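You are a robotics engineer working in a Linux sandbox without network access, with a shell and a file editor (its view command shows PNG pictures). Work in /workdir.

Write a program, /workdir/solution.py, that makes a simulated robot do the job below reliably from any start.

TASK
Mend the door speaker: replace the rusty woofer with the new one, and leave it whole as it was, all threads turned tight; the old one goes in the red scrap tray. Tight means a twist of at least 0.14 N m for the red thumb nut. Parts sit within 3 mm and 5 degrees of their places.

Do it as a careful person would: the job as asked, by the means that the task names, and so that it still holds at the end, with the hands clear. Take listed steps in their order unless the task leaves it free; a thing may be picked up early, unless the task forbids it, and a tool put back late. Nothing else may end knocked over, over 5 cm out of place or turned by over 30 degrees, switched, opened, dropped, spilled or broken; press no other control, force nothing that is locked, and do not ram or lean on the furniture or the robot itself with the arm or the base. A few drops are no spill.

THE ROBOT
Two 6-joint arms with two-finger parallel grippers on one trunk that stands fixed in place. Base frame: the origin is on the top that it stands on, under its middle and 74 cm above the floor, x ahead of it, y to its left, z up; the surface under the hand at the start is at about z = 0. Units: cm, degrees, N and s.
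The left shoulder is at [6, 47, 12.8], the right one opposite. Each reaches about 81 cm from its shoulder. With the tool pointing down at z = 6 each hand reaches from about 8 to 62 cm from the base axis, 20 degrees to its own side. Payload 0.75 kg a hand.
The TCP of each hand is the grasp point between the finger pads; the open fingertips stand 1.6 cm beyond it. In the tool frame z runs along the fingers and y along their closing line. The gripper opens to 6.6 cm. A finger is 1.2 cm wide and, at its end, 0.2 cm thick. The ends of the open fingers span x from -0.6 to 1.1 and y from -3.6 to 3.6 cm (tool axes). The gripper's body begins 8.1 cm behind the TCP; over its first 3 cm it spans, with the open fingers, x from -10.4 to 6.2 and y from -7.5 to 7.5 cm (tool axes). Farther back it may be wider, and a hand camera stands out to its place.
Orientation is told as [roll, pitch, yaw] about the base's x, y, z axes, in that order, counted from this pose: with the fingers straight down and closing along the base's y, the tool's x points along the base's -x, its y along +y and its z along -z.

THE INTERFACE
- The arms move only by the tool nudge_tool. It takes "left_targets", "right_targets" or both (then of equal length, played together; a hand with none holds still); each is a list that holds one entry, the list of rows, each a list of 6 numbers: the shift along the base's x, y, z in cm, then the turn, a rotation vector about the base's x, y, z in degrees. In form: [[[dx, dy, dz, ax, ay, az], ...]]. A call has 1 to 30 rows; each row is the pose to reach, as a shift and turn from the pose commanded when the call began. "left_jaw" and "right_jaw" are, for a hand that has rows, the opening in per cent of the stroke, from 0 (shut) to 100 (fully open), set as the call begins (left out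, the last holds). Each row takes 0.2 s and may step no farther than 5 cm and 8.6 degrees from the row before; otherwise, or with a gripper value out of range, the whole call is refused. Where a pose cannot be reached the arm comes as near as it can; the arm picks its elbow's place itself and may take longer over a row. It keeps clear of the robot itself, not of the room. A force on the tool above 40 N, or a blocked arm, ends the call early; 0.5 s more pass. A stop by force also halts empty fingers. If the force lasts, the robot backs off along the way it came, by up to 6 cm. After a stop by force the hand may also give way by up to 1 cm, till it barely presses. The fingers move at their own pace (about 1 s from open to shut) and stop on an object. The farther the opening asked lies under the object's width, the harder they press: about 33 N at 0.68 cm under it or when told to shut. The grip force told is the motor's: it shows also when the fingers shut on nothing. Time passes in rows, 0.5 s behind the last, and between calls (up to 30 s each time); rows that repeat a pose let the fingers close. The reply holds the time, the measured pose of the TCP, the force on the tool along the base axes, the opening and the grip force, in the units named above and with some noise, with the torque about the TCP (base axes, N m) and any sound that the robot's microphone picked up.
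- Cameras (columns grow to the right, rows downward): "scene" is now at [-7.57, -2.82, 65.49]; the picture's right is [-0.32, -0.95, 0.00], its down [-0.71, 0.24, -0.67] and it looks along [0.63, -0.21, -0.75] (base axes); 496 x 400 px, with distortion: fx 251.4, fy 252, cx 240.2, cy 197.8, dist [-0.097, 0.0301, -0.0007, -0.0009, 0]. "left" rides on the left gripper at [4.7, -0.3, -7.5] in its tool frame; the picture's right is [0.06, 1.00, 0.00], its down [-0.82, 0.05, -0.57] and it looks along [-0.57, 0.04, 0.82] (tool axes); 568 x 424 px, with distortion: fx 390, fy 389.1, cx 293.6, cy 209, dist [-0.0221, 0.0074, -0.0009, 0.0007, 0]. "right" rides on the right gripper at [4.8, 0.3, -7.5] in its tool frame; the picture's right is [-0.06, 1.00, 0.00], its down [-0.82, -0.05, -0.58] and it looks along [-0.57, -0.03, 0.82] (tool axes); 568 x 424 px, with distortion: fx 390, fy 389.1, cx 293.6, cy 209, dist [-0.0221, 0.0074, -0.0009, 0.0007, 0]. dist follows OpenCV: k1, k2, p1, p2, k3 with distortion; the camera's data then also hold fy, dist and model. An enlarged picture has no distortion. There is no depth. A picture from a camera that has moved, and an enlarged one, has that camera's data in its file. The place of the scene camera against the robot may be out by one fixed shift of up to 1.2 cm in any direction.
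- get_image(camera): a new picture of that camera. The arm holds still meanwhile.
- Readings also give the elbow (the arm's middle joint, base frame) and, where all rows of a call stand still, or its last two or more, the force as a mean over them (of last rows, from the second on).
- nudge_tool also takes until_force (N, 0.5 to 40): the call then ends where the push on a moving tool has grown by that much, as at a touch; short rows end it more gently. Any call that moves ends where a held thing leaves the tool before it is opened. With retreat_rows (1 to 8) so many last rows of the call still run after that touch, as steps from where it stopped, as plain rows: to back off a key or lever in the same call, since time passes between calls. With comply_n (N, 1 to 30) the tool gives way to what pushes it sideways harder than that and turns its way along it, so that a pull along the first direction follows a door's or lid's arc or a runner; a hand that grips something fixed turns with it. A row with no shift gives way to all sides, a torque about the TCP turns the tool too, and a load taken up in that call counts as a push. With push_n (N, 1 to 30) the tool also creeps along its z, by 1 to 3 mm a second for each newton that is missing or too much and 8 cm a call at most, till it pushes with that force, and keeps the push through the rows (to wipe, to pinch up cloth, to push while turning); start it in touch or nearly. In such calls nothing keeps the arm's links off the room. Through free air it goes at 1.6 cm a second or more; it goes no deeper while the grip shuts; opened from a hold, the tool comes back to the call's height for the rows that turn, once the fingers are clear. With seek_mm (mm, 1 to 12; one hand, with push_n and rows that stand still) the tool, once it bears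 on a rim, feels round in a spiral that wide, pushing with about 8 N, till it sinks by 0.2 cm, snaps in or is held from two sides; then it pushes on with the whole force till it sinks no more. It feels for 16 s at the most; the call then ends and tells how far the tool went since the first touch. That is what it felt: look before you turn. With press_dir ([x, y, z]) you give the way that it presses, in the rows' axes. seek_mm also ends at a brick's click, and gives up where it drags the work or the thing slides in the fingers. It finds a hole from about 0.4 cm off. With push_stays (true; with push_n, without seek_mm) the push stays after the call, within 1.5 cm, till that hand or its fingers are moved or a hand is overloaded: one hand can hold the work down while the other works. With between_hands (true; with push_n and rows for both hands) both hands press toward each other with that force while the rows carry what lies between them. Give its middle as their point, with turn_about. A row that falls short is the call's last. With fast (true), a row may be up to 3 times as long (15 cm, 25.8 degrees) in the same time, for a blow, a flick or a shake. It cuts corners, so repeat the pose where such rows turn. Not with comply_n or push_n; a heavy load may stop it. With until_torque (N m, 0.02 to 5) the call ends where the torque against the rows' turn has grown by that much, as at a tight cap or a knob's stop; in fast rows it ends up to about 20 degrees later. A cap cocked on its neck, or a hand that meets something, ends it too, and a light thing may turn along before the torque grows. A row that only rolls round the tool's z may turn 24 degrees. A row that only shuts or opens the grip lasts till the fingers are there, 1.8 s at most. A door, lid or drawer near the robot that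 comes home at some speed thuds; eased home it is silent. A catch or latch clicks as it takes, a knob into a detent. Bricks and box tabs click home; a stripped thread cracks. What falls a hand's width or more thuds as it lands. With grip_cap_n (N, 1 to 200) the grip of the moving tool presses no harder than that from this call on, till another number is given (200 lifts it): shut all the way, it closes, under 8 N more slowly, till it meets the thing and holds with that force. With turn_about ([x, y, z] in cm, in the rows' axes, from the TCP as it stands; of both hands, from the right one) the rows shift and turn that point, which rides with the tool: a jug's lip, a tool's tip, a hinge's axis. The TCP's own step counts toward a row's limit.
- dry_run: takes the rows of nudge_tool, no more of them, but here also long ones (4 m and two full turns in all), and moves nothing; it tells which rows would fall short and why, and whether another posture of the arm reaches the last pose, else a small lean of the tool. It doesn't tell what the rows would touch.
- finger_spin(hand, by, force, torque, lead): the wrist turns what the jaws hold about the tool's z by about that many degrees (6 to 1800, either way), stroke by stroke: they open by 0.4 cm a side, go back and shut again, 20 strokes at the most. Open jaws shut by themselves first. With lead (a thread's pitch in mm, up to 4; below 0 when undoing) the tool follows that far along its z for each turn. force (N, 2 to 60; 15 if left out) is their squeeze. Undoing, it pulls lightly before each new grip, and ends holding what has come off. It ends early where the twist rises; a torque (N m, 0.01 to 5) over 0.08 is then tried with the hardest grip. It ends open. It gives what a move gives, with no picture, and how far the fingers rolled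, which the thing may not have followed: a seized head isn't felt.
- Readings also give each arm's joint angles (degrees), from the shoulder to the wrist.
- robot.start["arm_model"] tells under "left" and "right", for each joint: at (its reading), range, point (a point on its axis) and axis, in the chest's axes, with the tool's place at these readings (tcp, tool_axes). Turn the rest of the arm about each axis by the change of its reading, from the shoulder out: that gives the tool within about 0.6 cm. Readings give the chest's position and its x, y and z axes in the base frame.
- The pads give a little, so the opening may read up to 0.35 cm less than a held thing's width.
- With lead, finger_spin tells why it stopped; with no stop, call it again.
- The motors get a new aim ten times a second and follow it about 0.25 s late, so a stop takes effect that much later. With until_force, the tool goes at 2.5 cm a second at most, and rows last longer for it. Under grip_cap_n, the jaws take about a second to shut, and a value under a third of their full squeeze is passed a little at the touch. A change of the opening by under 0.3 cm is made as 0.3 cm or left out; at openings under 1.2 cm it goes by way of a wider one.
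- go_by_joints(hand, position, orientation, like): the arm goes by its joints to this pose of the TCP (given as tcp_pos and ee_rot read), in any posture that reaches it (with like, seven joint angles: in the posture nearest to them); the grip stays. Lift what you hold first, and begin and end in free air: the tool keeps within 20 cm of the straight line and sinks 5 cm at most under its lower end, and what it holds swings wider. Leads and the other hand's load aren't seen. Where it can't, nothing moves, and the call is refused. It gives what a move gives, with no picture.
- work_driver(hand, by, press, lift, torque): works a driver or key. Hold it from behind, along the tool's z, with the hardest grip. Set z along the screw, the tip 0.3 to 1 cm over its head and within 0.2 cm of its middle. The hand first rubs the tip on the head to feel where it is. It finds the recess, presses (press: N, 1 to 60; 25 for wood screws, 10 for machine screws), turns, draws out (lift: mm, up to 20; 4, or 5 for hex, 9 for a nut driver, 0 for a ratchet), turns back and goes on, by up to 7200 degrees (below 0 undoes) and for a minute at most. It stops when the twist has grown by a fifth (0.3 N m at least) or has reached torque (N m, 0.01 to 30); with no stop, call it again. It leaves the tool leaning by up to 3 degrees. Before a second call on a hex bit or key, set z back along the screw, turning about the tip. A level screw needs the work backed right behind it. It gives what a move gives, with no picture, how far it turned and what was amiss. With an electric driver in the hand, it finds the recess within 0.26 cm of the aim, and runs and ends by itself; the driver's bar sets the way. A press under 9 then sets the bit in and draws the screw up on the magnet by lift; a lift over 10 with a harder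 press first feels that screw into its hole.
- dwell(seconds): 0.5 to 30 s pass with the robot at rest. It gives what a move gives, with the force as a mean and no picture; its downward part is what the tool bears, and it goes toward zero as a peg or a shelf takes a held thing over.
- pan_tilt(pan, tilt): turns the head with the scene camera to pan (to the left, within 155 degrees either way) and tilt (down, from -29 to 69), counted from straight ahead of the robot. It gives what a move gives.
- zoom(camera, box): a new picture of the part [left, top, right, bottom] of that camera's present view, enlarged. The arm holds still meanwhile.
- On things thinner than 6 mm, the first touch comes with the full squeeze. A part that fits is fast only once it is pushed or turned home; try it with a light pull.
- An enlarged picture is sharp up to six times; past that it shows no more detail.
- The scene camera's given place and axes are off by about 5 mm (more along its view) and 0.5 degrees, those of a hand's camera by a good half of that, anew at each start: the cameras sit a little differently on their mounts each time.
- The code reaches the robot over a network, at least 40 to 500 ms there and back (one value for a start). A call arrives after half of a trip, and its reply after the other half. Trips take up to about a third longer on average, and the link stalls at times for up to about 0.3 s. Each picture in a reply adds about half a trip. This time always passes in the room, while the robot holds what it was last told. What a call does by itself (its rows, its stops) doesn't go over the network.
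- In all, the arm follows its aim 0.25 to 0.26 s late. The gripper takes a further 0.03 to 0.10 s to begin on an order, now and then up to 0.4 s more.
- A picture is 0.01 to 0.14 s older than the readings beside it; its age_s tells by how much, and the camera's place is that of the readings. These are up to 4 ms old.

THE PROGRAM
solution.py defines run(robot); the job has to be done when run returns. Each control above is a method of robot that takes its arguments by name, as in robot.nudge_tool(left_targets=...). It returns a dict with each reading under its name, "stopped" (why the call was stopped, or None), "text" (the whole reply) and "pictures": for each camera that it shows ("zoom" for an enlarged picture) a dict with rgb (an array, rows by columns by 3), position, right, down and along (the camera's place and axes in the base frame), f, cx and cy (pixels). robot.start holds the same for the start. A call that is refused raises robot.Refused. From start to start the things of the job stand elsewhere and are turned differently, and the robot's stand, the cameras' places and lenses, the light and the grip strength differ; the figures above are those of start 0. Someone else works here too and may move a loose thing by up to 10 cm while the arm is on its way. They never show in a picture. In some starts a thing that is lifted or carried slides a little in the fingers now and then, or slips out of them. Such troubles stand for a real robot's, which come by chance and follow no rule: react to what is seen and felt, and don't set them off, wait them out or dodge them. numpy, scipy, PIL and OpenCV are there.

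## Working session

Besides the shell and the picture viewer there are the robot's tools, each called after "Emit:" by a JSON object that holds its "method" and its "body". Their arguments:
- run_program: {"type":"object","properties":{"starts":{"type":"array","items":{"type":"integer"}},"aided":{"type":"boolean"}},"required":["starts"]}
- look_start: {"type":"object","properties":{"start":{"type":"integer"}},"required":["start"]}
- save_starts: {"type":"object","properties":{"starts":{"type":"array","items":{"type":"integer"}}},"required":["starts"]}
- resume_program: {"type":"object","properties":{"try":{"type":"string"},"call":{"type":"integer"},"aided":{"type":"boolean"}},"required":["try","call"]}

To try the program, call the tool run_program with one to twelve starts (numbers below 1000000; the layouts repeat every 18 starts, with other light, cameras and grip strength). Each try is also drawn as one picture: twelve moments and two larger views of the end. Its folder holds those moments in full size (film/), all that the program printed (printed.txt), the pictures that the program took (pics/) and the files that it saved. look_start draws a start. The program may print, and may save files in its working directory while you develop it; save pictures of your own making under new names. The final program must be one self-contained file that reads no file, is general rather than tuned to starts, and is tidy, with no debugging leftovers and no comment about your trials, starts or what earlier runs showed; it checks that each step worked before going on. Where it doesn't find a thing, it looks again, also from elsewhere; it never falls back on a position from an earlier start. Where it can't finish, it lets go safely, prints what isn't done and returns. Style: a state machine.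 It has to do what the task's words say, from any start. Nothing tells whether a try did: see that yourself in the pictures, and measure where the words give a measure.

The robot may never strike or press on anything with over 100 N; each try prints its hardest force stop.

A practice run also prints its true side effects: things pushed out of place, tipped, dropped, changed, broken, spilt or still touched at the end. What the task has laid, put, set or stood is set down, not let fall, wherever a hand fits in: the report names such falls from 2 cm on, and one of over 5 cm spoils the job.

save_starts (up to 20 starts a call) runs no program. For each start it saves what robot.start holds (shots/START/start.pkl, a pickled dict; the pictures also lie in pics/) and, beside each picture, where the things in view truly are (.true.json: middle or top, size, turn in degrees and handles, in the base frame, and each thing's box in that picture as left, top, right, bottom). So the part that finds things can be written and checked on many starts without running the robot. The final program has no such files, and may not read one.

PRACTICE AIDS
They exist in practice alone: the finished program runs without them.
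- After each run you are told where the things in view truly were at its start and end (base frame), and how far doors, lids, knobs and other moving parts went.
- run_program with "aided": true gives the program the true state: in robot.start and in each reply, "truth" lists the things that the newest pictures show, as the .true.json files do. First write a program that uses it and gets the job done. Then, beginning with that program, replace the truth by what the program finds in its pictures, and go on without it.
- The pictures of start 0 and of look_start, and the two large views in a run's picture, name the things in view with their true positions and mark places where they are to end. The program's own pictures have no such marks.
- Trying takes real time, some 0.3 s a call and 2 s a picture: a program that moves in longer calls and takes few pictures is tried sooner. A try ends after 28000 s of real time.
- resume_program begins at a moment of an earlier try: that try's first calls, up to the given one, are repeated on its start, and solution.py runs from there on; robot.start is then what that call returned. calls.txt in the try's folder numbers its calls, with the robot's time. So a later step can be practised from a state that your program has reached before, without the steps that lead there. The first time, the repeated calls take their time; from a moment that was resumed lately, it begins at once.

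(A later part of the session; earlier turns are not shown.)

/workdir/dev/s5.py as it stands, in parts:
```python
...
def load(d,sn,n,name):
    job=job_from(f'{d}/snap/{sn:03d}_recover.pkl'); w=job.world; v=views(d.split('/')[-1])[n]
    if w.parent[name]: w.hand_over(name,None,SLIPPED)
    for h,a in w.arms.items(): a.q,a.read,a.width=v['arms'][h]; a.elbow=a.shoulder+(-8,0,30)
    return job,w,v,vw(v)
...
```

```bash
cd /workdir; ls runs/032_start45 runs/032_start45/ov | head -100; cut -c1-200 runs/032_start45/out.txt | head -150
```

```text
runs/032_start45:
calls.txt
drives.pkl
film
film.png
log.pkl
out.txt
ov
pics
printed.txt
snap
solution.py
views.pkl

runs/032_start45/ov:
004_scene.jpg
006_scene.jpg
008_scene.jpg
010_scene.jpg
012_scene.jpg
014_scene.jpg
016_scene.jpg
018_right.jpg
020_right.jpg
022_right.jpg
024_right.jpg
026_right.jpg
029_left.jpg
031_left.jpg
033_left.jpg
035_left.jpg
036_scene.jpg
038_left.jpg
041_left.jpg
047_scene.jpg
048_scene.jpg
050_left.jpg
056_scene.jpg
057_scene.jpg
059_left.jpg
065_scene.jpg
066_scene.jpg
068_left.jpg
074_scene.jpg
075_scene.jpg
077_left.jpg
=== survey call 0 t 0.0 offsets [0. 0. 0. 0. 0. 0.] [0. 0. 0. 0. 0. 0.]
 1 t2.8 nudge_ l {'rows': 11, 'to': [-12.84, -5.13, 8.41, -0.63, -0.84, 0.12]} p [27.02, 42.0, 28.58] [-0.2, 0.4, -0.1] F [2.8, 1.0, -5.6] Tz -0.03 w 6.6 0.1 
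       miss [ 0.02 -0.   -0.23 -0.2   0.4  -0.1 ] dq [ 13.5  -21.91   4.47   0.11  16.94  13.59] e [-0.27  0.17  0.33  0.29 -0.15 -0.31]
 2 t5.2 nudge_ r {'rows': 9, 'to': [0.24, -9.8, -8.15, -0.22, -0.88, -0.18]} p [27.12, -41.91, 28.75] [-0.3, 0.3, 0.0] F [7.9, 2.8, 7.0] Tz -0.01 w 6.6 0.1 
       miss [ 0.12  0.09 -0.06 -0.3   0.3   0.  ] dq [-22.1  -12.48  26.97  -0.09 -14.92 -21.95] e [ 0.36  0.46 -0.22 -0.23  0.13  0.31]
   see 4 scene board: ok 267/328 d[-0.03  0.13 -0.21  0.24  0.22  0.11] ->  [ 36.63 -15.77   0.04   0.41  -0.37 -90.15]
SEARCH 4 scene board True [ 36.63 -15.77   0.04   0.41  -0.37 -90.15]
   see 6 scene board: ok 277/328 d[ 0.01 -0.07 -0.05  0.27  0.07  0.02] ->  [ 36.31 -15.8    0.03   0.41  -0.37 -90.13]
   see 8 scene baffle: ok 561/602 d[-0.03 -0.08  0.11 -0.11  0.06  0.05] ->  [ 34.29 -16.15   1.41  -0.05   0.31 -90.06]
SEARCH 8 scene baffle True [ 34.29 -16.15   1.41  -0.05   0.31 -90.06]
   see 10 scene tray: ok 145/162 d[ 0.06 -0.04  0.07  0.13  0.05 -0.03] ->  [ 38.3  -40.65   1.33  -0.11   0.27 179.93]
SEARCH 10 scene tray True [ 38.3  -40.65   1.33  -0.11   0.27 179.93]
   see 12 scene new woofer: ok 287/305 d[ 0.04 -0.01  0.05 -0.05  0.    0.01] ->  [  39.03    9.63    1.29   -0.02    0.08 -144.75]
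SEARCH 12 scene new woofer True [  39.03    9.63    1.29   -0.02    0.08 -144.75]
   see 14 scene baffle: ok 551/588 d[-0.02 -0.13  0.14 -0.03 -0.04 -0.01] ->  [ 34.22 -16.06   1.42  -0.05   0.3  -90.14]
   see 16 scene new woofer: ok 296/304 d[ 0.04 -0.02  0.05 -0.04 -0.04 -0.01] ->  [  38.96    9.6     1.31   -0.06    0.08 -144.72]
SEARCH 16 scene new woofer True [  38.96    9.6     1.31   -0.06    0.08 -144.72]
=== calibrate call 16 t 5.2 offsets [0. 0. 0. 0. 0. 0.] [0. 0. 0. 0. 0. 0.]
 17 t30.1 nudge_ r {'rows': 2, 'to': [0.0, 0.0, 0.0, 0.0, 0.0, 0.0], 'right_jaw': 54.54545454545455} p [26.98, -42.01, 28.64] [-0.3, 0.2, -0.2] F [2.8, 0.3, -0.1] Tz 0.04 w 3.6 0.1 
   see 18 right right hand: ok 165/168 d[-0.14  0.06  0.22  0.01 -0.07 -0.18] -> right joints [0. 0. 0. 0. 0. 0.]
 19 t31.8 nudge_ r {'rows': 2, 'to': [0.0, 0.0, 0.0, 0.0, 0.0, 0.0], 'right_jaw': 99.99999999999999} p [26.98, -42.02, 28.64] [-0.3, 0.2, -0.2] F [3.7, 0.1, 2.6] Tz 0.03 w 6.6 0.1 
   see 20 right right hand: ok 156/168 d[ 0.   -0.    0.   -0.01 -0.02 -0.02] -> right joints [0. 0. 0. 0. 0. 0.]
 21 t36.1 nudge_ r {'rows': 18, 'to': [-6.79, 26.04, 0.71, 0.58, 0.84, -0.09]} p [20.13, -16.23, 29.29] [-0.1, -0.2, -0.4] F [-3.0, -9.4, -8.8] Tz -0.01 w 6.6 0.0 
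       miss [-0.   -0.17 -0.12 -0.1  -0.2  -0.4 ] dq [ 51.88  23.39 -23.69   0.28   0.01  51.74] e [ 0.02 -0.35  0.65 -0.23 -0.29  0.37]
   see 22 right baffle: ok 503/511 d[ 0.02 -0.1  -0.08  0.23 -0.26 -0.07] ->  [ 34.09 -15.96   1.42  -0.05   0.29 -90.26]
   see 22 right board: ok 69/107 d[ 0.01 -0.11 -0.02 -0.06 -0.02 -0.05] ->  [ 36.23 -15.69   0.03   0.41  -0.36 -90.27]
   see 22 right new woofer: ok 36/44 d[-0.04  0.06 -0.    0.01 -0.   -0.02] ->  [  38.87    9.68    1.31   -0.06    0.08 -144.82]
 23 t41.8 nudge_ r {'rows': 18, 'to': [7.29, -8.68, -3.63, 3.71, -2.46, 59.41]} p [27.62, -24.45, 25.33] [3.0, -2.2, 58.9] F [7.4, 6.9, 6.0] Tz 0.0 w 6.6 0.1 
       miss [ 0.07  0.12  0.04  0.34  0.16 -0.19] dq [-21.31  -7.11  15.53   3.28  -9.64 -80.66] e [-0.16  0.17 -0.24  0.36 -0.05  0.04]
   see 24 right baffle: ok 435/477 d[ 0.08 -0.18  0.05 -0.13 -0.1  -0.04] ->  [ 33.98 -15.86   1.42  -0.05   0.29 -90.42]
   see 24 right board: ok 101/119 d[-0.04 -0.03  0.01 -0.03  0.09 -0.05] ->  [ 36.09 -15.59   0.02   0.42  -0.36 -90.46]
   see 24 right new woofer: ok 275/296 d[-0.04 -0.06  0.09 -0.09  0.07  0.04] ->  [  38.82    9.74    1.31   -0.06    0.08 -144.99]
 25 t48.7 nudge_ r {'rows': 30, 'to': [0.23, 19.32, -2.33, -2.92, 9.26, -119.28]} p [27.66, -5.65, 23.22] [-0.8, 3.0, -60.4] F [-1.8, -5.6, -1.0] Tz 0.05 w 6.6 0.1 
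       miss [ 0.1  -0.15 -0.07 -0.32  0.01  0.  ] dq [ 17.23  31.62 -37.27  -0.27   5.75 136.86] e [-0.13  0.01  0.11 -0.14  0.17 -0.15]
   see 26 right baffle: ok 411/481 d[-0.06  0.22  0.08 -0.02  0.09  0.02] ->  [ 33.95 -15.72   1.41  -0.05   0.28 -90.57]
   see 26 right board: ok 50/78 d[ 0.01 -0.07  0.01 -0.03  0.    0.01] ->  [ 36.04 -15.49   0.02   0.41  -0.36 -90.57]
   see 26 right new woofer: NO 0/0 d[0. 0. 0. 0. 0. 0.] ->  [  38.85    9.87    1.31   -0.06    0.08 -145.09]
 27 t54.5 nudge_ r {'rows': 24, 'to': [-0.78, -35.34, 5.36, 0.65, -6.52, 60.27]} p [27.13, -40.57, 28.75] [3.3, -0.6, 0.2] F [7.7, 2.5, 6.2] Tz -0.01 w 6.6 0.0 
       miss [-0.01  0.1  -0.03 -0.03 -0.21  0.28] dq [ -47.28  -47.72   44.71    0.17    2.78 -107.41] e [ 0.34 -0.1   0.13 -0.09 -0.22  0.04]
 28 t55.9 nudge_ l {'rows': 2, 'to': [0.0, 0.0, 0.0, 0.0, 0.0, 0.0], 'left_jaw': 54.54545454545455} p [26.78, 41.97, 29.09] [-0.5, -0.4, -0.2] F [-1.3, 0.0, -3.8] Tz 0.04 w 3.6 0.2 
   see 29 left left hand: NO 0/0 d[-0.04  0.06  0.81 -0.02  0.07  0.25] -> left joints [0. 0. 0. 0. 0. 0.]
 30 t57.4 nudge_ l {'rows': 2, 'to': [0.0, 0.0, 0.0, 0.0, 0.0, 0.0], 'left_jaw': 99.99999999999999} p [26.78, 41.97, 29.1] [-0.5, -0.4, -0.2] F [-0.7, -1.3, -0.4] Tz 0.01 w 6.6 0.1 
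   see 31 left left hand: NO 0/0 d[-0.05  0.06  0.83 -0.03  0.14  0.33] -> left joints [0. 0. 0. 0. 0. 0.]
 32 t62.8 nudge_ l {'rows': 23, 'to': [2.56, -34.44, 0.31, 1.25, 0.07, -75.14]} p [29.49, 7.6, 29.22] [0.1, 0.1, -74.6] F [-9.3, 15.6, -10.4] Tz 0.06 w 6.6 0.1 
       miss [ 0.11 -0.05 -0.21  0.12 -0.07  0.4 ] dq [ 46.05  52.01 -62.82  -0.43  11.32 -28.85] e [-0.03  0.11  0.27 -0.13 -0.3   0.31]
   see 33 left baffle: ok 562/568 d[-0.14 -0.09 -0.19  0.37 -0.59  0.27] ->  [ 33.69 -15.42   1.41  -0.06   0.26 -90.19]
   see 33 left board: ok 176/189 d[ 0.02 -0.03  0.05  0.04 -0.14  0.13] ->  [ 35.73 -15.16   0.02   0.41  -0.36 -90.17]
   see 33 left new woofer: ok 155/161 d[ 0.04  0.02 -0.01  0.03  0.02  0.03] ->  [  38.37   10.22    1.31   -0.06    0.08 -144.7 ]
 34 t67.6 nudge_ l {'rows': 13, 'to': [-5.36, -8.0, -6.56, -0.72, -0.31, 49.48]} p [24.06, -0.41, 22.56] [0.7, -0.6, -25.7] F [0.0, 0.7, 2.2] Tz -0.08 w 6.6 0.1 
       miss [ 0.   -0.2  -0.02 -0.38  0.01 -0.07] dq [10.23  8.77 -1.55 -0.93 -6.9  58.95] e [ 0.02  0.22 -0.35  0.15 -0.22 -0.  ]
   see 35 left baffle: ok 431/446 d[-0.26  0.07 -0.02  0.18 -0.12  0.05] ->  [ 33.61 -15.3    1.41  -0.06   0.26 -90.13]
   see 35 left board: ok 97/102 d[ 0.    0.02 -0.03 -0.09 -0.   -0.01] ->  [ 35.67 -15.07   0.02   0.41  -0.36 -90.12]
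   see 35 left new woofer: ok 133/141 d[ 0.07 -0.02 -0.02  0.03 -0.03  0.06] ->  [  38.28   10.29    1.31   -0.06    0.07 -144.65]
=== fetch call 36 t 67.6 offsets [ 0.39  0.13 -0.32 -3.19  1.39 -0.78] [-0.24  0.46 -2.24  1.07  1.38 -4.27]
 37 t72.1 nudge_ l {'rows': 15, 'to': [14.17, 11.37, -12.97, 1.86, 0.5, -25.34], 'left_jaw': 99.99999999999999} p [38.03, 10.92, 9.96] [1.2, 0.8, -50.9] F [-0.8, 0.2, 2.9] Tz 0.04 w 6.6 0.0 
       miss [-0.05  0.11  0.03  0.39  0.06 -0.09] dq [-20.63  -6.87  36.04  -0.11 -28.78 -45.27] e [ 0.05 -0.02 -0.02 -0.22  0.36 -0.  ]
   see 38 left new woofer: ok 250/271 d[-0.23  0.45  0.17  0.07  0.01  0.13] ->  [  38.32   10.34    1.31   -0.05    0.07 -144.69]
   see 38 left board: NO 0/0 d[0. 0. 0. 0. 0. 0.] 0/0 d[0. 0. 0. 0. 0. 0.] ->  [ 35.67 -15.02   0.02   0.41  -0.36 -90.18]
 39 t73.3 nudge_ l {'rows': 2, 'to': [0.45, -0.49, 0.8, -0.68, -0.23, 0.18]} p [38.34, 10.59, 10.45] [1.1, 0.3, -50.9] F [-9.8, 11.5, -2.5] Tz -0.02 w 6.6 0.1 
       miss [-0.04  0.01  0.12 -0.01 -0.13 -0.16] dq [-0.13  0.56 -1.66  0.21  0.7  -0.03] e [ 0.06 -0.2   0.11 -0.09 -0.   -0.08]
 40 t74.9 nudge_ l {'rows': 5, 'to': [-0.1, 0.14, -2.88, 0.31, 0.45, 0.4]} p [38.34, 10.57, 7.93] [1.0, 0.3, -50.7] F [1.3, -1.6, 4.4] Tz -0.05 w 6.6 0.0 
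       miss [-0.06  0.02 -0.1  -0.02 -0.05  0.09] dq [-0.08  1.37  2.45  0.11 -3.78  0.08] e [ 0.05 -0.1   0.36 -0.03 -0.3   0.15]
   see 41 left new woofer: NO 0/0 d[0. 0. 0. 0. 0. 0.] 0/0 d[0. 0. 0. 0. 0. 0.] ->  [  38.32   10.34    1.31   -0.05    0.07 -144.69]
   see 41 left board: NO 0/0 d[0. 0. 0. 0. 0. 0.] 0/0 d[0. 0. 0. 0. 0. 0.] ->  [ 35.67 -15.02   0.02   0.41  -0.36 -90.18]
SETBACK fetch Lost('the new woofer is not where it was') call 41
=== recover call 41 t 74.9 offsets [ 0.45  0.19 -0.37 -3.19  1.38 -0.66] [-0.21 -0.17 -0.46  0.97  0.31 -4.34]
 42 t75.9 nudge_ l {'rows': 1, 'to': [-0.01, -0.23, 1.16, -0.94, -1.12, -0.37]} p [38.32, 10.67, 7.91] [1.2, 0.5, -50.7] F [-1.1, 0.9, -0.8] Tz 0.04 w 6.6 0.0 
 43 t76.9 nudge_ l {'rows': 2, 'to': [0.0, 0.0, 0.0, 0.0, 0.0, 0.0], 'left_jaw': 100.0} p [38.33, 10.66, 7.92] [1.2, 0.5, -50.7] F [-0.3, 1.9, -1.2] Tz 0.01 w 6.6 0.0 
 44 t78.8 nudge_ l {'rows': 7, 'to': [-0.02, 0.09, 5.21, -0.82, -0.88, -0.02]} p [38.34, 10.55, 11.87] [1.1, 0.8, -50.6] F [-0.1, 0.1, -6.8] Tz -0.04 w 6.6 0.1 
       miss [-0.02 -0.09 -0.04  0.15  0.29 -0.01] dq [-0.   -1.73 -4.93  0.01  6.66 -0.03] e [ 0.04  0.35 -0.49  0.12  0.45  0.  ]
 45 t84.5 nudge_ l {'rows': 25, 'to': [-11.66, 31.91, 14.75, -0.56, 1.04, 54.97]} p [27.03, 42.23, 28.41] [0.8, -0.2, 4.1] F [1.8, -1.4, -6.1] Tz 0.02 w 6.6 0.0 
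       miss [-0.08 -0.05 -0.13 -0.24 -0.18 -0.24] dq [-35.34 -53.73  33.12   0.11  20.13  19.24] e [-0.   -0.33  0.5   0.2  -0.4  -0.2 ]
   see 47 scene new woofer: ok 292/303 d[ 0. -0.  0. -0. -0. -0.] ->  [  38.08   10.32    1.63   -0.6    -0.15 -144.85]
SEARCH 47 scene new woofer True [  38.08   10.32    1.63   -0.6    -0.15 -144.85]
TRUTH recovered [('new woofer', [38.4, 10.8, 3.6], 36.0, 0), ('splash cover', [33.8, -14.8, 8.1], -90.0, 0), ('d scrap tray', [37.8, -39.1, 2.6], -90.0, 0), ('eaker baffle', [33.8, -14.8, 3.5], -90.0,
=== fetch call 48 t 84.5 offsets [ 0.45  0.19 -0.37 -3.19  1.38 -0.66] [-0.21 -0.17 -0.46  0.97  0.31 -4.34]
 49 t99.4 nudge_ l {'rows': 25, 'to': [11.49, -32.11, -17.97, 0.87, 1.29, -55.31], 'left_jaw': 99.99999999999999} p [38.24, 10.5, 10.66] [0.6, 0.5, -50.5] F [-9.0, 11.1, -2.7] Tz 0.04 w 6.6 0.1 
       miss [ 0.05 -0.04  0.01  0.14 -0.03  0.41] dq [ 35.22  54.06 -31.26   0.32 -22.45 -19.53] e [ 0.04  0.19 -0.33 -0.12  0.23  0.47]
   see 50 left new woofer: NO 0/0 d[0. 0. 0. 0. 0. 0.] 0/0 d[0. 0. 0. 0. 0. 0.] ->  [  38.08   10.32    1.63   -0.6    -0.15 -144.85]
   see 50 left board: NO 0/0 d[0. 0. 0. 0. 0. 0.] 0/0 d[0. 0. 0. 0. 0. 0.] ->  [ 35.67 -15.02   0.02   0.41  -0.36 -90.18]
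SETBACK fetch Lost('the new woofer is not where it was') call 50
=== recover call 50 t 99.4 offsets [ 0.45  0.19 -0.37 -3.19  1.38 -0.66] [-0.21 -0.17 -0.46  0.97  0.31 -4.34]
 51 t100.3 nudge_ l {'rows': 1, 'to': [0.02, 0.12, 0.76, -0.6, -0.55, 0.47]} p [38.24, 10.51, 10.67] [0.8, 0.6, -50.4] F [1.8, -0.2, -0.8] Tz -0.03 w 6.6 0.1 
 52 t101.3 nudge_ l {'rows': 2, 'to': [0.0, 0.0, 0.0, 0.0, 0.0, 0.0], 'left_jaw': 100.0} p [38.23, 10.5, 10.67] [0.8, 0.6, -50.4] F [1.5, -0.6, -0.5] Tz -0.01 w 6.6 0.1 
 53 t103.3 nudge_ l {'rows': 7, 'to': [-0.04, 0.1, 5.23, -0.91, -0.93, 0.14]} p [38.22, 10.47, 14.62] [0.8, 0.9, -50.4] F [0.5, -0.2, -5.8] Tz 0.01 w 6.6 0.0 
       miss [-0.04 -0.   -0.05  0.22  0.2  -0.12] dq [ 0.   -1.07 -5.94 -0.    7.01  0.02] e [ 0.04  0.19 -0.22  0.01  0.33 -0.09]
 54 t108.7 nudge_ l {'rows': 24, 'to': [-11.43, 31.92, 12.03, -0.05, 0.7, 54.65]} p [27.01, 42.22, 28.53] [1.1, -0.3, 4.2] F [0.9, -1.7, -5.7] Tz 0.03 w 6.6 0.0 
       miss [-0.09 -0.01  0.01  0.12 -0.3  -0.12] dq [-35.32 -53.08  37.4   -0.13  15.12  19.16] e [ 0.27 -0.32  0.21 -0.19 -0.15  0.11]
   see 56 scene new woofer: ok 293/303 d[ 0. -0.  0. -0. -0. -0.] ->  [  38.08   10.32    1.63   -0.59   -0.16 -144.85]
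SEARCH 56 scene new woofer True [  38.08   10.32    1.63   -0.59   -0.16 -144.85]
TRUTH recovered [('new woofer', [38.4, 10.8, 3.6], 36.0, 0), ('splash cover', [33.8, -14.8, 8.1], -90.0, 0), ('d scrap tray', [37.8, -39.1, 2.6], -90.0, 0), ('eaker baffle', [33.8, -14.8, 3.5], -90.0,
=== fetch call 57 t 108.7 offsets [ 0.45  0.19 -0.37 -3.19  1.38 -0.66] [-0.21 -0.17 -0.46  0.97  0.31 -4.34]
 58 t124.3 nudge_ l {'rows': 25, 'to': [11.42, -32.16, -18.06, 0.52, 1.37, -55.55], 'left_jaw': 99.99999999999999} p [38.21, 10.55, 10.69] [0.2, 0.4, -50.9] F [-9.2, 10.5, -2.0] Tz 0.01 w 6.6 0.1 
       miss [ 0.02  0.01  0.04 -0.18  0.21  0.01] dq [ 34.89  54.04 -31.01   0.64 -22.69 -19.9 ] e [-0.14 -0.   -0.07  0.29  0.08 -0.18]
   see 59 left new woofer: NO 0/0 d[0. 0. 0. 0. 0. 0.] 0/0 d[0. 0. 0. 0. 0. 0.] ->  [  38.08   10.32    1.63   -0.59   -0.16 -144.85]
   see 59 left board: NO 0/0 d[0. 0. 0. 0. 0. 0.] 0/0 d[0. 0. 0. 0. 0. 0.] ->  [ 35.67 -15.02   0.02   0.41  -0.36 -90.18]
SETBACK fetch Lost('the new woofer is not where it was') call 59
=== recover call 59 t 124.3 offsets [ 0.45  0.19 -0.37 -3.19  1.38 -0.66] [-0.21 -0.17 -0.46  0.97  0.31 -4.34]
 60 t125.2 nudge_ l {'rows': 1, 'to': [0.05, 0.22, 0.82, -0.67, -0.51, 0.38]} p [38.22, 10.55, 10.7] [0.4, 0.4, -51.0] F [3.0, -4.1, 0.2] Tz 0.01 w 6.6 0.1 
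 61 t126.2 nudge_ l {'rows': 2, 'to': [0.0, 0.0, 0.0, 0.0, 0.0, 0.0], 'left_jaw': 100.0} p [38.22, 10.56, 10.7] [0.4, 0.5, -51.0] F [2.8, -2.9, -0.6] Tz -0.01 w 6.6 0.1 
 62 t128.2 nudge_ l {'rows': 7, 'to': [-0.03, 0.09, 5.23, -0.91, -0.93, 0.28]} p [38.22, 10.52, 14.66] [0.4, 0.7, -51.0] F [0.0, -0.7, -6.0] Tz 0.02 w 6.6 0.1 
       miss [-0.03 -0.01 -0.04  0.15  0.14 -0.12] dq [ 0.   -1.07 -5.94 -0.01  7.01  0.07] e [ 0.03  0.14 -0.16  0.01  0.22 -0.09]
 63 t133.6 nudge_ l {'rows': 24, 'to': [-11.42, 31.88, 12.01, 0.41, 0.73, 54.94]} p [27.02, 42.24, 28.49] [1.3, -0.1, 4.0] F [2.3, -0.7, -4.2] Tz -0.04 w 6.6 0.0 
       miss [-0.08  0.01 -0.03  0.3  -0.09 -0.32] dq [-35.12 -52.84  37.08  -0.53  15.39  19.98] e [ 0.33 -0.17  0.18 -0.32 -0.02 -0.06]
   see 65 scene new woofer: ok 293/303 d[ 0. -0.  0. -0. -0. -0.] ->  [  38.08   10.32    1.63   -0.6    -0.16 -144.86]
SEARCH 65 scene new woofer True [  38.08   10.32    1.63   -0.6    -0.16 -144.86]
TRUTH recovered [('new woofer', [38.4, 10.8, 3.6], 36.0, 0), ('splash cover', [33.8, -14.8, 8.1], -90.0, 0), ('d scrap tray', [37.8, -39.1, 2.6], -90.0, 0), ('eaker baffle', [33.8, -14.8, 3.5], -90.0,
=== fetch call 66 t 133.6 offsets [ 0.45  0.19 -0.37 -3.19  1.38 -0.66] [-0.21 -0.17 -0.46  0.97  0.31 -4.34]
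 67 t148.7 nudge_ l {'rows': 25, 'to': [11.43, -32.21, -18.05, 0.34, 1.31, -55.41], 'left_jaw': 99.99999999999999} p [38.1, 10.52, 10.72] [0.4, 0.4, -50.7] F [-5.7, 7.4, -0.1] Tz 0.03 w 6.6 0.0 
       miss [-0.09 -0.02  0.07 -0.05  0.06  0.21] dq [ 34.82  53.89 -30.97   0.78 -22.82 -19.74] e [ 0.07 -0.12  0.07  0.08  0.05  0.27]
   see 68 left new woofer: NO 0/0 d[0. 0. 0. 0. 0. 0.] 0/0 d[0. 0. 0. 0. 0. 0.] ->  [  38.08   10.32    1.63   -0.6    -0.16 -144.86]
   see 68 left board: NO 0/0 d[0. 0. 0. 0. 0. 0.] 0/0 d[0. 0. 0. 0. 0. 0.] ->  [ 35.67 -15.02   0.02   0.41  -0.36 -90.18]
SETBACK fetch Lost('the new woofer is not where it was') call 68
=== recover call 68 t 148.7 offsets [ 0.45  0.19 -0.37 -3.19  1.38 -0.66] [-0.21 -0.17 -0.46  0.97  0.31 -4.34]
 69 t149.7 nudge_ l {'rows': 1, 'to': [-0.06, 0.19, 0.84, -0.58, -0.57, 0.4]} p [38.12, 10.57, 10.73] [0.6, 0.5, -50.7] F [-2.1, 2.9, -2.8] Tz -0.04 w 6.6 0.2 
 70 t150.8 nudge_ l {'rows': 2, 'to': [0.0, 0.0, 0.0, 0.0, 0.0, 0.0], 'left_jaw': 100.0} p [38.12, 10.57, 10.76] [0.6, 0.5, -50.7] F [-2.6, 4.1, -3.2] Tz 0.01 w 6.6 0.1 
 71 t152.8 nudge_ l {'rows': 7, 'to': [-0.05, 0.11, 5.26, -0.91, -0.93, 0.34]} p [38.11, 10.5, 14.74] [0.6, 0.8, -50.7] F [0.1, -0.5, -5.8] Tz -0.02 w 6.6 0.0 
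       miss [-0.04 -0.04 -0.02  0.22  0.2  -0.12] dq [ 0.   -1.07 -5.94 -0.01  7.02  0.04] e [ 0.07  0.25 -0.38  0.01  0.43 -0.06]
 72 t158.2 nudge_ l {'rows': 24, 'to': [-11.3, 31.9, 11.89, 0.18, 0.71, 54.67]} p [27.06, 42.26, 28.39] [1.3, -0.1, 4.0] F [2.9, -1.0, -5.0] Tz -0.04 w 6.6 0.0 
       miss [-0.04  0.03 -0.13  0.3  -0.09 -0.32] dq [-35.31 -52.77  37.12  -0.33  15.18  19.48] e [ 0.25 -0.15  0.36 -0.32 -0.23 -0.13]
   see 74 scene new woofer: ok 293/303 d[ 0. -0.  0. -0. -0. -0.] ->  [  38.08   10.32    1.63   -0.6    -0.15 -144.85]
SEARCH 74 scene new woofer True [  38.08   10.32    1.63   -0.6    -0.15 -144.85]
TRUTH recovered [('new woofer', [38.4, 10.8, 3.6], 36.0, 0), ('splash cover', [33.8, -14.8, 8.1], -90.0, 0), ('d scrap tray', [37.8, -39.1, 2.6], -90.0, 0), ('eaker baffle', [33.8, -14.8, 3.5], -90.0,
=== fetch call 75 t 158.2 offsets [ 0.45  0.19 -0.37 -3.19  1.38 -0.66] [-0.21 -0.17 -0.46  0.97  0.31 -4.34]
 76 t173.8 nudge_ l {'rows': 25, 'to': [11.43, -32.17, -17.99, 0.48, 1.34, -55.32], 'left_jaw': 99.99999999999999} p [38.26, 10.52, 10.65] [0.3, 0.3, -50.8] F [-9.3, 11.2, -2.7] Tz -0.03 w 6.6 0.1 
       miss [ 0.07 -0.02 -0.   -0.2   0.06  0.11] dq [ 34.9   53.87 -31.16   0.78 -22.61 -19.66] e [-0.12  0.05 -0.08  0.18 -0.08 -0.04]
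   see 77 left new woofer: NO 0/0 d[0. 0. 0. 0. 0. 0.] 0/0 d[0. 0. 0. 0. 0. 0.] ->  [  38.08   10.32    1.63   -0.6    -0.15 -144.85]
   see 77 left board: NO 0/0 d[0. 0. 0. 0. 0. 0.] 0/0 d[0. 0. 0. 0. 0. 0.] ->  [ 35.67 -15.02   0.02   0.41  -0.36 -90.18]
SETBACK fetch Lost('the new woofer is not where it was') call 77
=== give_up call 77 t 173.8 offsets [ 0.45  0.19 -0.37 -3.19  1.38 -0.66] [-0.21 -0.17 -0.46  0.97  0.31 -4.34]
 78 t174.9 nudge_ l {'rows': 1, 'to': [0.09, 0.18, 0.78, -0.73, -0.6, 0.28]} p [38.3, 10.53, 10.7] [0.5, 0.3, -50.9] F [0.7, 0.4, -0.5] Tz 0.01 w 6.6 0.0 
 79 t175.9 nudge_ l {'rows': 2, 'to': [0.0, 0.0, 0.0, 0.0, 0.0, 0.0], 'left_jaw': 100.0} p [38.29, 10.52, 10.7] [0.4, 0.3, -50.8] F [1.1, -1.9, 0.0] Tz 0.04 w 6.6 0.0 
 80 t177.9 nudge_ l {'rows': 7, 'to': [-0.04, 0.06, 5.28, -1.05, -0.93, 0.32]} p [38.3, 10.43, 14.71] [0.5, 0.4, -50.4] F [3.0, -3.2, -4.5] Tz -0.02 w 6.6 0.0 
       miss [-0.02 -0.06  0.01  0.13 -0.    0.28] dq [ 0.   -1.07 -5.94 -0.01  7.01  0.07] e [ 0.1   0.15 -0.27 -0.09  0.22  0.39]
 81 t183.3 nudge_ l {'rows': 24, 'to': [-11.48, 31.96, 11.94, 0.56, 1.01, 54.79]} p [27.05, 42.24, 28.5] [1.2, -0.2, 4.1] F [0.3, -1.0, -5.8] Tz -0.01 w 6.6 0.1 
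       miss [-0.05  0.01 -0.02  0.21 -0.2  -0.22] dq [-35.15 -52.87  37.22  -0.44  15.57  19.34] e [ 0.25 -0.19  0.17 -0.26 -0.12 -0.02]
=== end call 81 t 183.3 offsets [ 0.45  0.19 -0.37 -3.19  1.38 -0.66] [-0.21 -0.17 -0.46  0.97  0.31 -4.34]
real 307.61853194236755 cpu 65.520314812
```

```bash
cd /workdir; cat dev/dbg.py dev/wrap.py dev/build.py dev/x8.py | cut -c1-220; cat dev/ov.py dev/lg.sh dev/rec.sh
```

```text
# appended to the core in development: drawing
def overlay(view,mine,others,scale=1.5):
    pts,n,st=view.edges(mine,others)
    im=cv2.resize(view.rgb.astype(np.uint8),None,fx=scale,fy=scale,interpolation=cv2.INTER_CUBIC)
    return mark(im,view,pts,n,st,scale)
def mark(im,view,pts,n,st,scale):
    if len(pts):
        off,good=view.seek(pts,n,st,3); ok=((good>0)&(abs(off)<1.2)).any(1)
        for p,o in zip(view.pixel(pts),ok): cv2.circle(im,tuple(np.round(((p+0.5)*scale-0.5)*16).astype(int)),12,(0,255,0) if o else (0,200,255),-1,cv2.LINE_AA,4)
    return im
def overlay_all(b,view,names,scale=1.5):
    im=cv2.resize(view.rgb.astype(np.uint8),None,fx=scale,fy=scale,interpolation=cv2.INTER_CUBIC)
    for n in names: mark(im,view,*view.edges(*b.parts(view,n)),scale)
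    return im
def sheet(ims,cols,w=760,path='/tmp/m.png'):
    from PIL import Image
    h=int(w*424/568); ims=[cv2.resize(i,(w,h),interpolation=cv2.INTER_AREA) for i in ims]
    ims+=[ims[0]*0]*(-len(ims)%cols)
    Image.fromarray(np.vstack([np.hstack(ims[i:i+cols]) for i in range(0,len(ims),cols)])).save(path)
np.set_printoptions(precision=2,suppress=True,linewidth=200)

# ================= development wrapper =================
import pickle, base64, zlib, time, traceback, os
def P(*a): print(*a,file=open('out.txt','a'))
class Tap:
    def __init__(s,robot,n=0): s.r=robot; s.start=robot.start; s.Refused=robot.Refused; s.n=n; s.log=[]; s.truth=None; s.t=robot.start.get('time_s')
    def __getattr__(s,name):
        def f(**k):
            try: r=getattr(s.r,name)(**k)
            except Exception as e: P('REFUSED',name,e); raise
            s.n+=1; s.t=r.get('time_s',s.t); s.log.append((s.n,name,k,{a:b for a,b in r.items() if a!='pictures'}))
            if r.get('truth'): s.truth=r['truth']
            if name not in('get_image','zoom'):
                h=k.get('hand') or ('left' if 'left_targets' in k else 'right'); rows=k.get(h+'_targets')
                o={a:b for a,b in k.items() if 'targets' not in a}
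                if rows: o={'rows':len(rows[0]),'to':np.round(rows[0][-1],2).tolist(),**o}
                P(f' {s.n} t{s.t} {name[:6]} {h[0]}',o,'p',r[h+'_tcp_pos'],r[h+'_ee_rot'],'F',r[h+'_wrist_force'],'Tz',r[h+'_wrist_torque'][2],'w',r[h+'_grip_width'],r[h+'_finger_force'],r['stopped'] or '')
                extra=[l for l in r['text'].split('\n') if l and not l.startswith(('left_','right_','time_s','chest','head pan'))]
                extra=[l for l in extra if 'joints allow' not in l and not l.startswith('truth')]
                if extra: P('     >',' | '.join(extra)[:700])
            return r
        return f
VIEWS=[]; TAP=[None]
_see=Belief.see; _fit=View.fit; _pic=Belief.picture; FITS=[]
def fit_(s,*a): f=_fit(s,*a); FITS.append(f); return f
def flush(b):
    if VIEWS and VIEWS[-1]['im'] is not None:
        v=VIEWS[-1]; os.makedirs('ov',exist_ok=True); cv2.imwrite(f"ov/{v['n']:03d}_{v['cam']}.jpg",v['im'][...,::-1],[1,88]); v['im']=None
def pic_(s,camera,*a,**k):
    flush(s); v=_pic(s,camera,*a,**k)
    VIEWS.append(dict(n=TAP[0].n,cam=camera,png=cv2.imencode('.png',v.rgb.astype(np.uint8))[1],told=v.told,aim=v.aim,focal=v.focal,centre=v.centre,dist=v.distortion,seen=[],
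        arms={h:(a.q.copy(),a.read.copy(),a.width) for h,a in s.arms.items()},truth=TAP[0].truth,
        im=cv2.resize(v.rgb.astype(np.uint8),None,fx=1.5,fy=1.5,interpolation=cv2.INTER_CUBIC)))
    return v
def see_(s,view,name,*a,**k):
    del FITS[:]; ok=_see(s,view,name,*a,**k); T=s.pose(name); v=VIEWS[-1]
    mine,others=s.parts(view,name)
    if v['im'] is not None: mark(v['im'],view,*view.edges(mine,others),1.5)
    v['seen'].append((name,ok,{n:inv(s.pose(view.camera)@view.aim)@s.pose(n) for n in s.known()+[a.hand for a in s.arms.values()]},s.family(name) if name in SHAPES else []))
    rel=s.rest[name]; rel=gap(rel,DOWN) if s.parent[name] and 'hand' in s.parent[name] else gap(rel,np.eye(4))
    P(f'   see {TAP[0].n} {view.camera} {name}: {"ok" if ok else "NO"}',' '.join(f'{f.hits}/{f.seen} d{f.change}' for f in FITS),'->',s.parent[name] or '',rel)
    return ok
DRIVES=[]; _drive=Arm.drive
def drive_(s,change,*a,**k):
    q,lead=s.q.copy(),0; goal=s.chain(q+change)[0]; ok=_drive(s,change,*a,**k)
    DRIVES.append((TAP[0].n,s.side,q,change,lead,s.q.copy(),0,k)); P('       miss',gap(s.chain(s.q)[0],goal),'dq',change,'e',s.q-q-change); return ok
Arm.drive=drive_
View.fit=fit_; Belief.see=see_; Belief.picture=pic_
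def snap(job,tag):
    t=job.robot; objs=[job,job.left,job.right,job.world]; 
    for o in objs: o.robot=None
    d=[{k:v for k,v in o.__dict__.items() if k not in('left','right','world','arms','joints','reply','view','pose','where')} for o in objs]
    os.makedirs('snap',exist_ok=True); pickle.dump((t.n,tag,d),open(f'snap/{t.n:03d}_{tag}.pkl','wb'))
    for o in objs: o.robot=t
    P(f'=== {tag} call {t.n} t {t.t} offsets',job.right.offsets,job.left.offsets)
def restore(tap):
    n,tag,d=pickle.loads(zlib.decompress(base64.b64decode(SNAP))); tap.n=n
    objs=[object.__new__(c) for c in (Job,Arm,Arm,Belief)]
    for o,e in zip(objs,d): o.__dict__.update(e); o.robot=tap
    job,job.left,job.right,job.world=objs; w=job.world
    w.arms={'left':job.left,'right':job.right}; w.joints={h+' joints':a for h,a in w.arms.items()}; job.pose=w.pose; job.where=w.where
    for o,k,v in ((job,'tight',set()),(job,'missing',None),(job.left,'heard',''),(job.right,'heard','')): o.__dict__.setdefault(k,v)
    tag=tag.replace(' ','_')
    for a in w.arms.values():
        if not hasattr(a,'command'): a.rebase(); a.command=a.chain(a.q+a.lead)[0]
    return job,tag
def run(robot):
    tap=TAP[0]=Tap(robot); t0=time.time(); job=None
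    try:
        job,state=restore(tap) if SNAP else (Job(tap),'survey')
        experiment(job,state)
    except Exception: P(traceback.format_exc()); print(traceback.format_exc()[-600:])
    finally:
        if job: flush(job.world); snap(job,'end')
        pickle.dump(tap.log,open('log.pkl','wb')); pickle.dump(DRIVES,open('drives.pkl','wb')); pickle.dump(VIEWS,open('views.pkl','wb')); P('real',time.time()-t0,'cpu',time.process_time())
class Until(BaseException): pass
UNTIL=[None]
def staged(name,f):
    def g(s):
        if name==UNTIL[0]: raise Until
        if name!='decide': snap(s,name)
        try: return f(s)
        except Exception as e: P('SETBACK',name,repr(e),'call',s.robot.n); raise
    return g
for _n in [n for n in vars(Job) if not n.startswith('_') and n not in('work','ledge','draw_back')]: setattr(Job,_n,staged(_n,getattr(Job,_n)))
def states(job,state,until=None):
    UNTIL[0]=until
    try: job.work(state)
    except Until: pass
    UNTIL[0]=None
_search=Belief.search
def search_(s,view,name,*a,**k):
    ok=_search(s,view,name,*a,**k); P('SEARCH',TAP[0].n,view.camera,name,ok,gap(s.pose(name),np.eye(4)) if ok else ''); return ok
Belief.search=search_
def tell(job,tag):
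    t={a['name']:a for a in job.robot.truth or []}
    P('TRUTH',tag,[(n[-12:],a['centre'],a['yaw'],a.get('tilt')) for n,a in t.items() if 'centre' in a and 'yaw' in a and 'board' not in n and 'leaf' not in n and 'shorts' not in n])
#!/usr/bin/env python3
# build.py [experiment.py [snapshot glob]] -> solution.py
import sys,glob,base64,zlib
s=''.join(open(f).read() for f in sorted(glob.glob('/workdir/src/*.py')))
if len(sys.argv)>1:
    snap=''
    if len(sys.argv)>2:
        f=sorted(glob.glob('/workdir/runs/'+sys.argv[2]))[0]; print(f); snap=base64.b64encode(zlib.compress(open(f,'rb').read())).decode()
    s+=open('/workdir/dev/dbg.py').read()+open('/workdir/dev/wrap.py').read()+f'SNAP={snap!r}\n'+open(sys.argv[1]).read()
compile(s,'s','exec'); open('/workdir/solution.py','w').write(s)
_g=Handling.gained
def gained(s,*a):
    g=_g(s,*a); P('GAINED',round(g,2)); return g
Handling.gained=gained
def rel(job,name,tag=''):
    p=job.pose(name)[:2,3]; tr=job.robot.truth or []
    t=sorted([a for a in tr if 'centre' in a and (a['name'].endswith(name) or 'nut' in name and 'nut' in a['name'])],key=lambda a:norm(a['centre'][:2]-p))[:1]+[a for a in tr if a['name']=='speaker baffle']
    P('REL',tag,name,gap(inv(job.seat_of(name))@job.pose(name),np.eye(4)),[(a['centre'],a['yaw'],a.get('tilt')) for a in t])
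_o=Handling.tap
def tap_(s,name,tip):
    ok=_o(s,name,tip); rel(s,name,f'tap {ok}'); return ok
Handling.tap=tap_
_d=Handling.draw_tight
def dt(s,nut,f):
    rel(s,nut,f'bear {f:.2f}'); ok=_d(s,nut,f); rel(s,nut,f'tight {ok}'); return ok
Handling.draw_tight=dt
_l=Belief.label_upright
def lu(s,v):
    ok=_l(s,v); P('LABEL',ok); return ok
Belief.label_upright=lu
def experiment(job,state): states(job,state)
#!/usr/bin/env python3
# ov.py RUNGLOB cols width ids... -> /tmp/m.png   (ids: n, a-b)
import sys,glob,numpy as np,cv2
cols,w=int(sys.argv[2]),int(sys.argv[3]); ims=[]
for run in sorted(glob.glob('/workdir/runs/'+sys.argv[1])):
    for f in sorted(glob.glob(run+'/ov/*.jpg'),key=lambda f:int(f.split('/')[-1].split('_')[0])):
        n=int(f.split('/')[-1].split('_')[0])
        if any(int(a.split('-')[0])<=n<=int(a.split('-')[-1]) for a in sys.argv[4:]):
            im=cv2.resize(cv2.imread(f),(w,w*424//568),interpolation=cv2.INTER_AREA); cv2.putText(im,run.split('/')[-1][4:]+' '+f.split('/')[-1][:-4],(3,14),0,0.5,(0,255,255)); ims.append(im)
print(len(ims)); ims+=[ims[0]*0]*(-len(ims)%cols)
cv2.imwrite('/tmp/m.png',np.vstack([np.hstack(ims[i:i+cols]) for i in range(0,len(ims),cols)]))
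#!/bin/bash
# lg.sh RUNGLOB [extra regex]
for d in /workdir/runs/$1; do echo "## $(basename $d)"; grep -E "^(GAINED|INJECT|TRUTH|REL|LABEL|===|Trace|[A-Za-z_.]*(Error|Lost|Trouble|Refused)|REFUSED|SEARCH|SETBACK|     >|real${2:+|$2})|: NO" $d/out.txt | sed 's/offsets.*//; s/ d\[[^]]*\]//g; s/  */ /g' | cut -c1-${W:-170}; done
#!/bin/bash
# rec.sh RUNGLOB: drops and what followed
for d in /workdir/runs/$1; do echo "## $(basename $d)"; python3 - $d <<'P'
import sys,re
on=0; n=0; last="zzz"
for l in open(sys.argv[1]+'/out.txt'):
    if l.startswith(('INJECT','SETBACK')): on=9
    if on>0 and re.match(r'INJECT|SETBACK|SEARCH|TRUTH|   see|Trace',l):
        if l.startswith('TRUTH'):
            l='TRUTH '+' '.join(re.findall(r"\('[^']*(?:%s)'[^)]*\)"%last.split()[-1],l))
        m=re.match(r'SEARCH \d+ \w+ ([a-z ]+) ',l)
        if m: last=m[1].strip()
        l=re.sub(r' d\[[^]]*\]','',l); l=re.sub(' +',' ',l.strip())
        if 'injected drop' in l or 'board: NO 0/0' in l: continue
        on-=1; n+=1
        if n<int(__import__('os').environ.get('N',30)): print(l[:150])
    elif l.startswith('===') and l.split()[1] in('undo','tighten','inspect'): on=0
P
done
```

```bash
cd /workdir; grep -n -E "INJECT|SETBACK|blocked|SEARCH|TRUTH" runs/032_start43/out.txt | cut -c1-260 | tail -32; python3 - <<'P'
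import pickle,glob,numpy as np
for d in sorted(glob.glob('/workdir/runs/03[02]_*')):
    L=pickle.load(open(d+'/log.pkl','rb'))
    E=np.array([r['right_elbow'] for n,name,k,r in L if 'right_elbow' in r]); El=np.array([r['left_elbow'] for n,name,k,r in L if 'left_elbow' in r])
    b=[t['centre'] for n,name,k,r in L[:12] for t in r.get('truth') or [] if t['name']=='speaker baffle'][:1]
    print(d[-11:],b,E[E[:,1].argmin()],E[E[:,0].argmin()],El[El[:,1].argmax()])
P
```

```text
7:SEARCH 4 scene board True [ 35.69  -9.67  -0.33   0.55  -0.38 -90.06]
10:SEARCH 8 scene baffle True [ 33.36 -10.33   1.02  -0.     0.3  -89.9 ]
12:SEARCH 10 scene tray True [  37.41  -34.77    0.97    0.09   -0.28 -179.98]
14:SEARCH 12 scene new woofer True [ 36.07  17.54   0.98   0.09   0.1  -66.5 ]
17:SEARCH 16 scene new woofer True [ 36.02  17.42   0.99   0.07   0.09 -66.43]
146:INJECT park_cover cover at [ 19.26 -16.01  10.28] call 92
150:SETBACK park_cover Trouble('injected drop') call 95
157:SEARCH 99 scene cover True [ 18.62 -19.35   2.48  16.18  -9.77 -63.01]
158:TRUTH recovered [('new woofer', [14.5, 2.6, 2.4], 90.0, 0), ('ed thumb nut', [33.7, -16.7, 5.8], -90.0, 0), ('splash cover', [18.3, -19.6, 5.8], -63.0, 18), ('rusty woofer', [33.7, -9.9, 6.7], -90.0, 0), ('d scrap tray', [37.8, -34.1, 2.6], -90.0, 0), ('ea
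160: 101 t193.4 nudge_ r {'rows': 30, 'to': [-12.83, 21.32, -13.91, -10.86, -20.26, 115.26], 'right_jaw': 60.6060606060606} p [22.37, -33.09, 24.35] [-6.0, -4.0, 46.0] F [1.5, -2.0, -3.0] Tz 0.07 w 4.0 0.1 stopped in row 15 (right hand): the arm was blocked (u
161:     > the right upper arm leant on something, up to 28 N | stops so far: 1 | stopped in row 15 (right hand): the arm was blocked (upper arm on something outside); the commanded pose is now the measured one
162:SETBACK park_cover Trouble('stopped in row 15 (right hand): the arm was blocked (upper arm on something outside); the commanded pose is now the measured one') call 101
167:TRUTH recovered [('new woofer', [14.5, 2.6, 2.4], 90.0, 0), ('ed thumb nut', [33.7, -16.7, 5.8], -90.0, 0), ('splash cover', [18.3, -19.6, 5.8], -63.0, 18), ('rusty woofer', [33.7, -9.9, 6.7], -90.0, 0), ('d scrap tray', [37.8, -34.1, 2.6], -90.0, 0), ('ea
169: 104 t200.7 nudge_ r {'rows': 30, 'to': [-12.69, 20.98, -14.12, -11.46, -20.45, 114.94], 'right_jaw': 60.6060606060606} p [22.45, -33.05, 23.3] [-6.0, -4.2, 46.3] F [1.6, -1.9, -2.6] Tz 0.03 w 4.0 0.0 stopped in row 15 (right hand): the arm was blocked (up
170:     > the right upper arm leant on something, up to 30 N | stops so far: 2 | stopped in row 15 (right hand): the arm was blocked (upper arm on something outside); the commanded pose is now the measured one
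171:SETBACK park_cover Trouble('stopped in row 15 (right hand): the arm was blocked (upper arm on something outside); the commanded pose is now the measured one') call 104
176:TRUTH recovered [('new woofer', [14.5, 2.6, 2.4], 90.0, 0), ('ed thumb nut', [33.7, -16.7, 5.8], -90.0, 0), ('splash cover', [18.3, -19.6, 5.8], -63.0, 18), ('rusty woofer', [33.7, -9.9, 6.7], -90.0, 0), ('d scrap tray', [37.8, -34.1, 2.6], -90.0, 0), ('ea
178: 107 t208.1 nudge_ r {'rows': 30, 'to': [-12.72, 21.05, -14.16, -11.5, -20.7, 115.02], 'right_jaw': 60.6060606060606} p [22.41, -32.94, 23.32] [-5.5, -4.3, 46.6] F [0.9, -0.5, -3.9] Tz 0.02 w 4.0 0.0 stopped in row 15 (right hand): the arm was blocked (upp
179:     > the right upper arm leant on something, up to 33 N | hardest press of base, trunk or arm so far: 32 N | stops so far: 3 | stopped in row 15 (right hand): the arm was blocked (upper arm on something outside); the commanded pose is now the measured on
180:SETBACK park_cover Trouble('stopped in row 15 (right hand): the arm was blocked (upper arm on something outside); the commanded pose is now the measured one') call 107
185:TRUTH recovered [('new woofer', [14.5, 2.6, 2.4], 90.0, 0), ('ed thumb nut', [33.7, -16.7, 5.8], -90.0, 0), ('splash cover', [18.3, -19.6, 5.8], -63.0, 18), ('rusty woofer', [33.7, -9.9, 6.7], -90.0, 0), ('d scrap tray', [37.8, -34.1, 2.6], -90.0, 0), ('ea
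187: 110 t215.6 nudge_ r {'rows': 30, 'to': [-12.71, 21.06, -14.1, -11.42, -20.45, 114.76], 'right_jaw': 60.6060606060606} p [22.49, -32.91, 23.38] [-6.2, -4.3, 46.8] F [1.2, -1.6, -1.1] Tz -0.02 w 4.0 0.0 stopped in row 16 (right hand): the arm was blocked (u
188:     > the right upper arm leant on something, up to 25 N | hardest press of base, trunk or arm so far: 32 N | stops so far: 4 | stopped in row 16 (right hand): the arm was blocked (upper arm on something outside); the commanded pose is now the measured on
189:SETBACK park_cover Trouble('stopped in row 16 (right hand): the arm was blocked (upper arm on something outside); the commanded pose is now the measured one') call 110
030_start16 [[33.8, -14.8, 3.5]] [  4.99 -49.99  43.21] [ -2.29 -48.92  42.19] [-2.2 49.2 42.2]
030_start17 [[28.8, -14.8, 3.5]] [  5.31 -53.49  42.71] [ -1.7 -48.9  42.4] [-2.59 49.21 42.1 ]
030_start18 [[33.8, -14.8, 3.5]] [  5.21 -50.11  43.19] [ -1.81 -49.09  42.29] [-1.71 48.91 42.41]
030_start19 [[28.8, -14.8, 3.5]] [  5.39 -50.8   43.1 ] [ -1.82 -48.68  42.31] [-2.   49.02 42.28]
030_start20 [[33.8, -14.8, 3.5]] [  5.18 -49.89  43.22] [ -1.7  -49.1   42.31] [-2.09 48.91 42.32]
030_start21 [[33.8, -14.8, 3.5]] [  5.1  -49.61  43.29] [ -1.71 -48.81  42.31] [-1.9  48.91 42.3 ]
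030_start22 [[28.8, -14.8, 3.5]] [  5.59 -50.    43.19] [ -1.61 -48.81  42.41] [-2.2  48.99 42.21]
030_start23 [[28.8, -14.8, 3.5]] [  5.7  -52.7   42.81] [ -1.8  -48.81  42.31] [-2.01 48.9  42.3 ]
030_start24 [[33.8, -14.8, 3.5]] [ -1.41 -48.81  42.39] [ -1.6  -48.79  42.41] [-2.71 49.11 42.  ]
030_start25 [[33.8, -9.8, 3.5]] [ -1.69 -48.8   42.4 ] [ -1.7 -48.7  42.4] [-1.31 48.81 42.49]
030_start26 [[33.8, -9.8, 3.5]] [ -1.7  -48.81  42.29] [ -1.7  -48.81  42.29] [-2.9  49.01 41.98]
030_start27 [[33.8, -14.8, 3.5]] [  5.09 -49.92  43.2 ] [ -1.7  -48.59  42.4 ] [-2.01 48.92 42.3 ]
032_start40 [[28.8, -14.8, 3.5]] [  5.5 -51.2  43.1] [ -1.59 -48.79  42.38] [-2.1  49.09 42.19]
032_start41 [[28.8, -14.8, 3.5]] [  5.31 -50.71  43.2 ] [ -1.7  -49.01  42.29] [-2.39 49.   42.09]
032_start42 [[33.8, -14.8, 3.5]] [  4.8  -50.42  43.2 ] [ -1.7  -48.79  42.38] [-2.4  49.01 42.21]
032_start43 [[33.8, -9.8, 3.5]] [ -0.89 -54.12  41.69] [ -1.63 -48.8   42.38] [-1.99 49.02 42.32]
032_start44 [[33.8, -9.8, 3.5]] [ -1.58 -48.98  42.39] [ -1.6  -48.79  42.4 ] [-3.2  49.1  41.91]
032_start45 [[33.8, -14.8, 3.5]] [ -1.8 -49.   42.3] [ -1.89 -48.9   42.3 ] [-1.6 48.9 42.4]
032_start46 [[33.8, -14.8, 3.5]] [  5.29 -48.98  43.29] [ -1.92 -48.47  42.3 ] [-2.41 49.11 42.19]
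032_start47 [[33.8, -14.8, 3.5]] [  5.19 -49.8   43.2 ] [ -1.78 -48.9   42.27] [-2.   48.99 42.31]
032_start48 [[28.8, -14.8, 3.5]] [  5.41 -53.    42.81] [ -1.99 -48.92  42.3 ] [-3.   49.11 42.  ]
032_start49 [[33.8, -9.8, 3.5]] [ -1.69 -48.89  42.32] [ -1.7  -48.7   42.41] [-3.39 49.29 41.82]
032_start50 [[28.8, -14.8, 3.5]] [  6.11 -56.6   41.78] [ -2.   -48.79  42.32] [-2.18 49.11 42.19]
032_start51 [[28.8, -14.8, 3.5]] [  5.31 -53.4   42.7 ] [ -1.92 -48.8   42.31] [-2.6  49.31 42.1 ]
```

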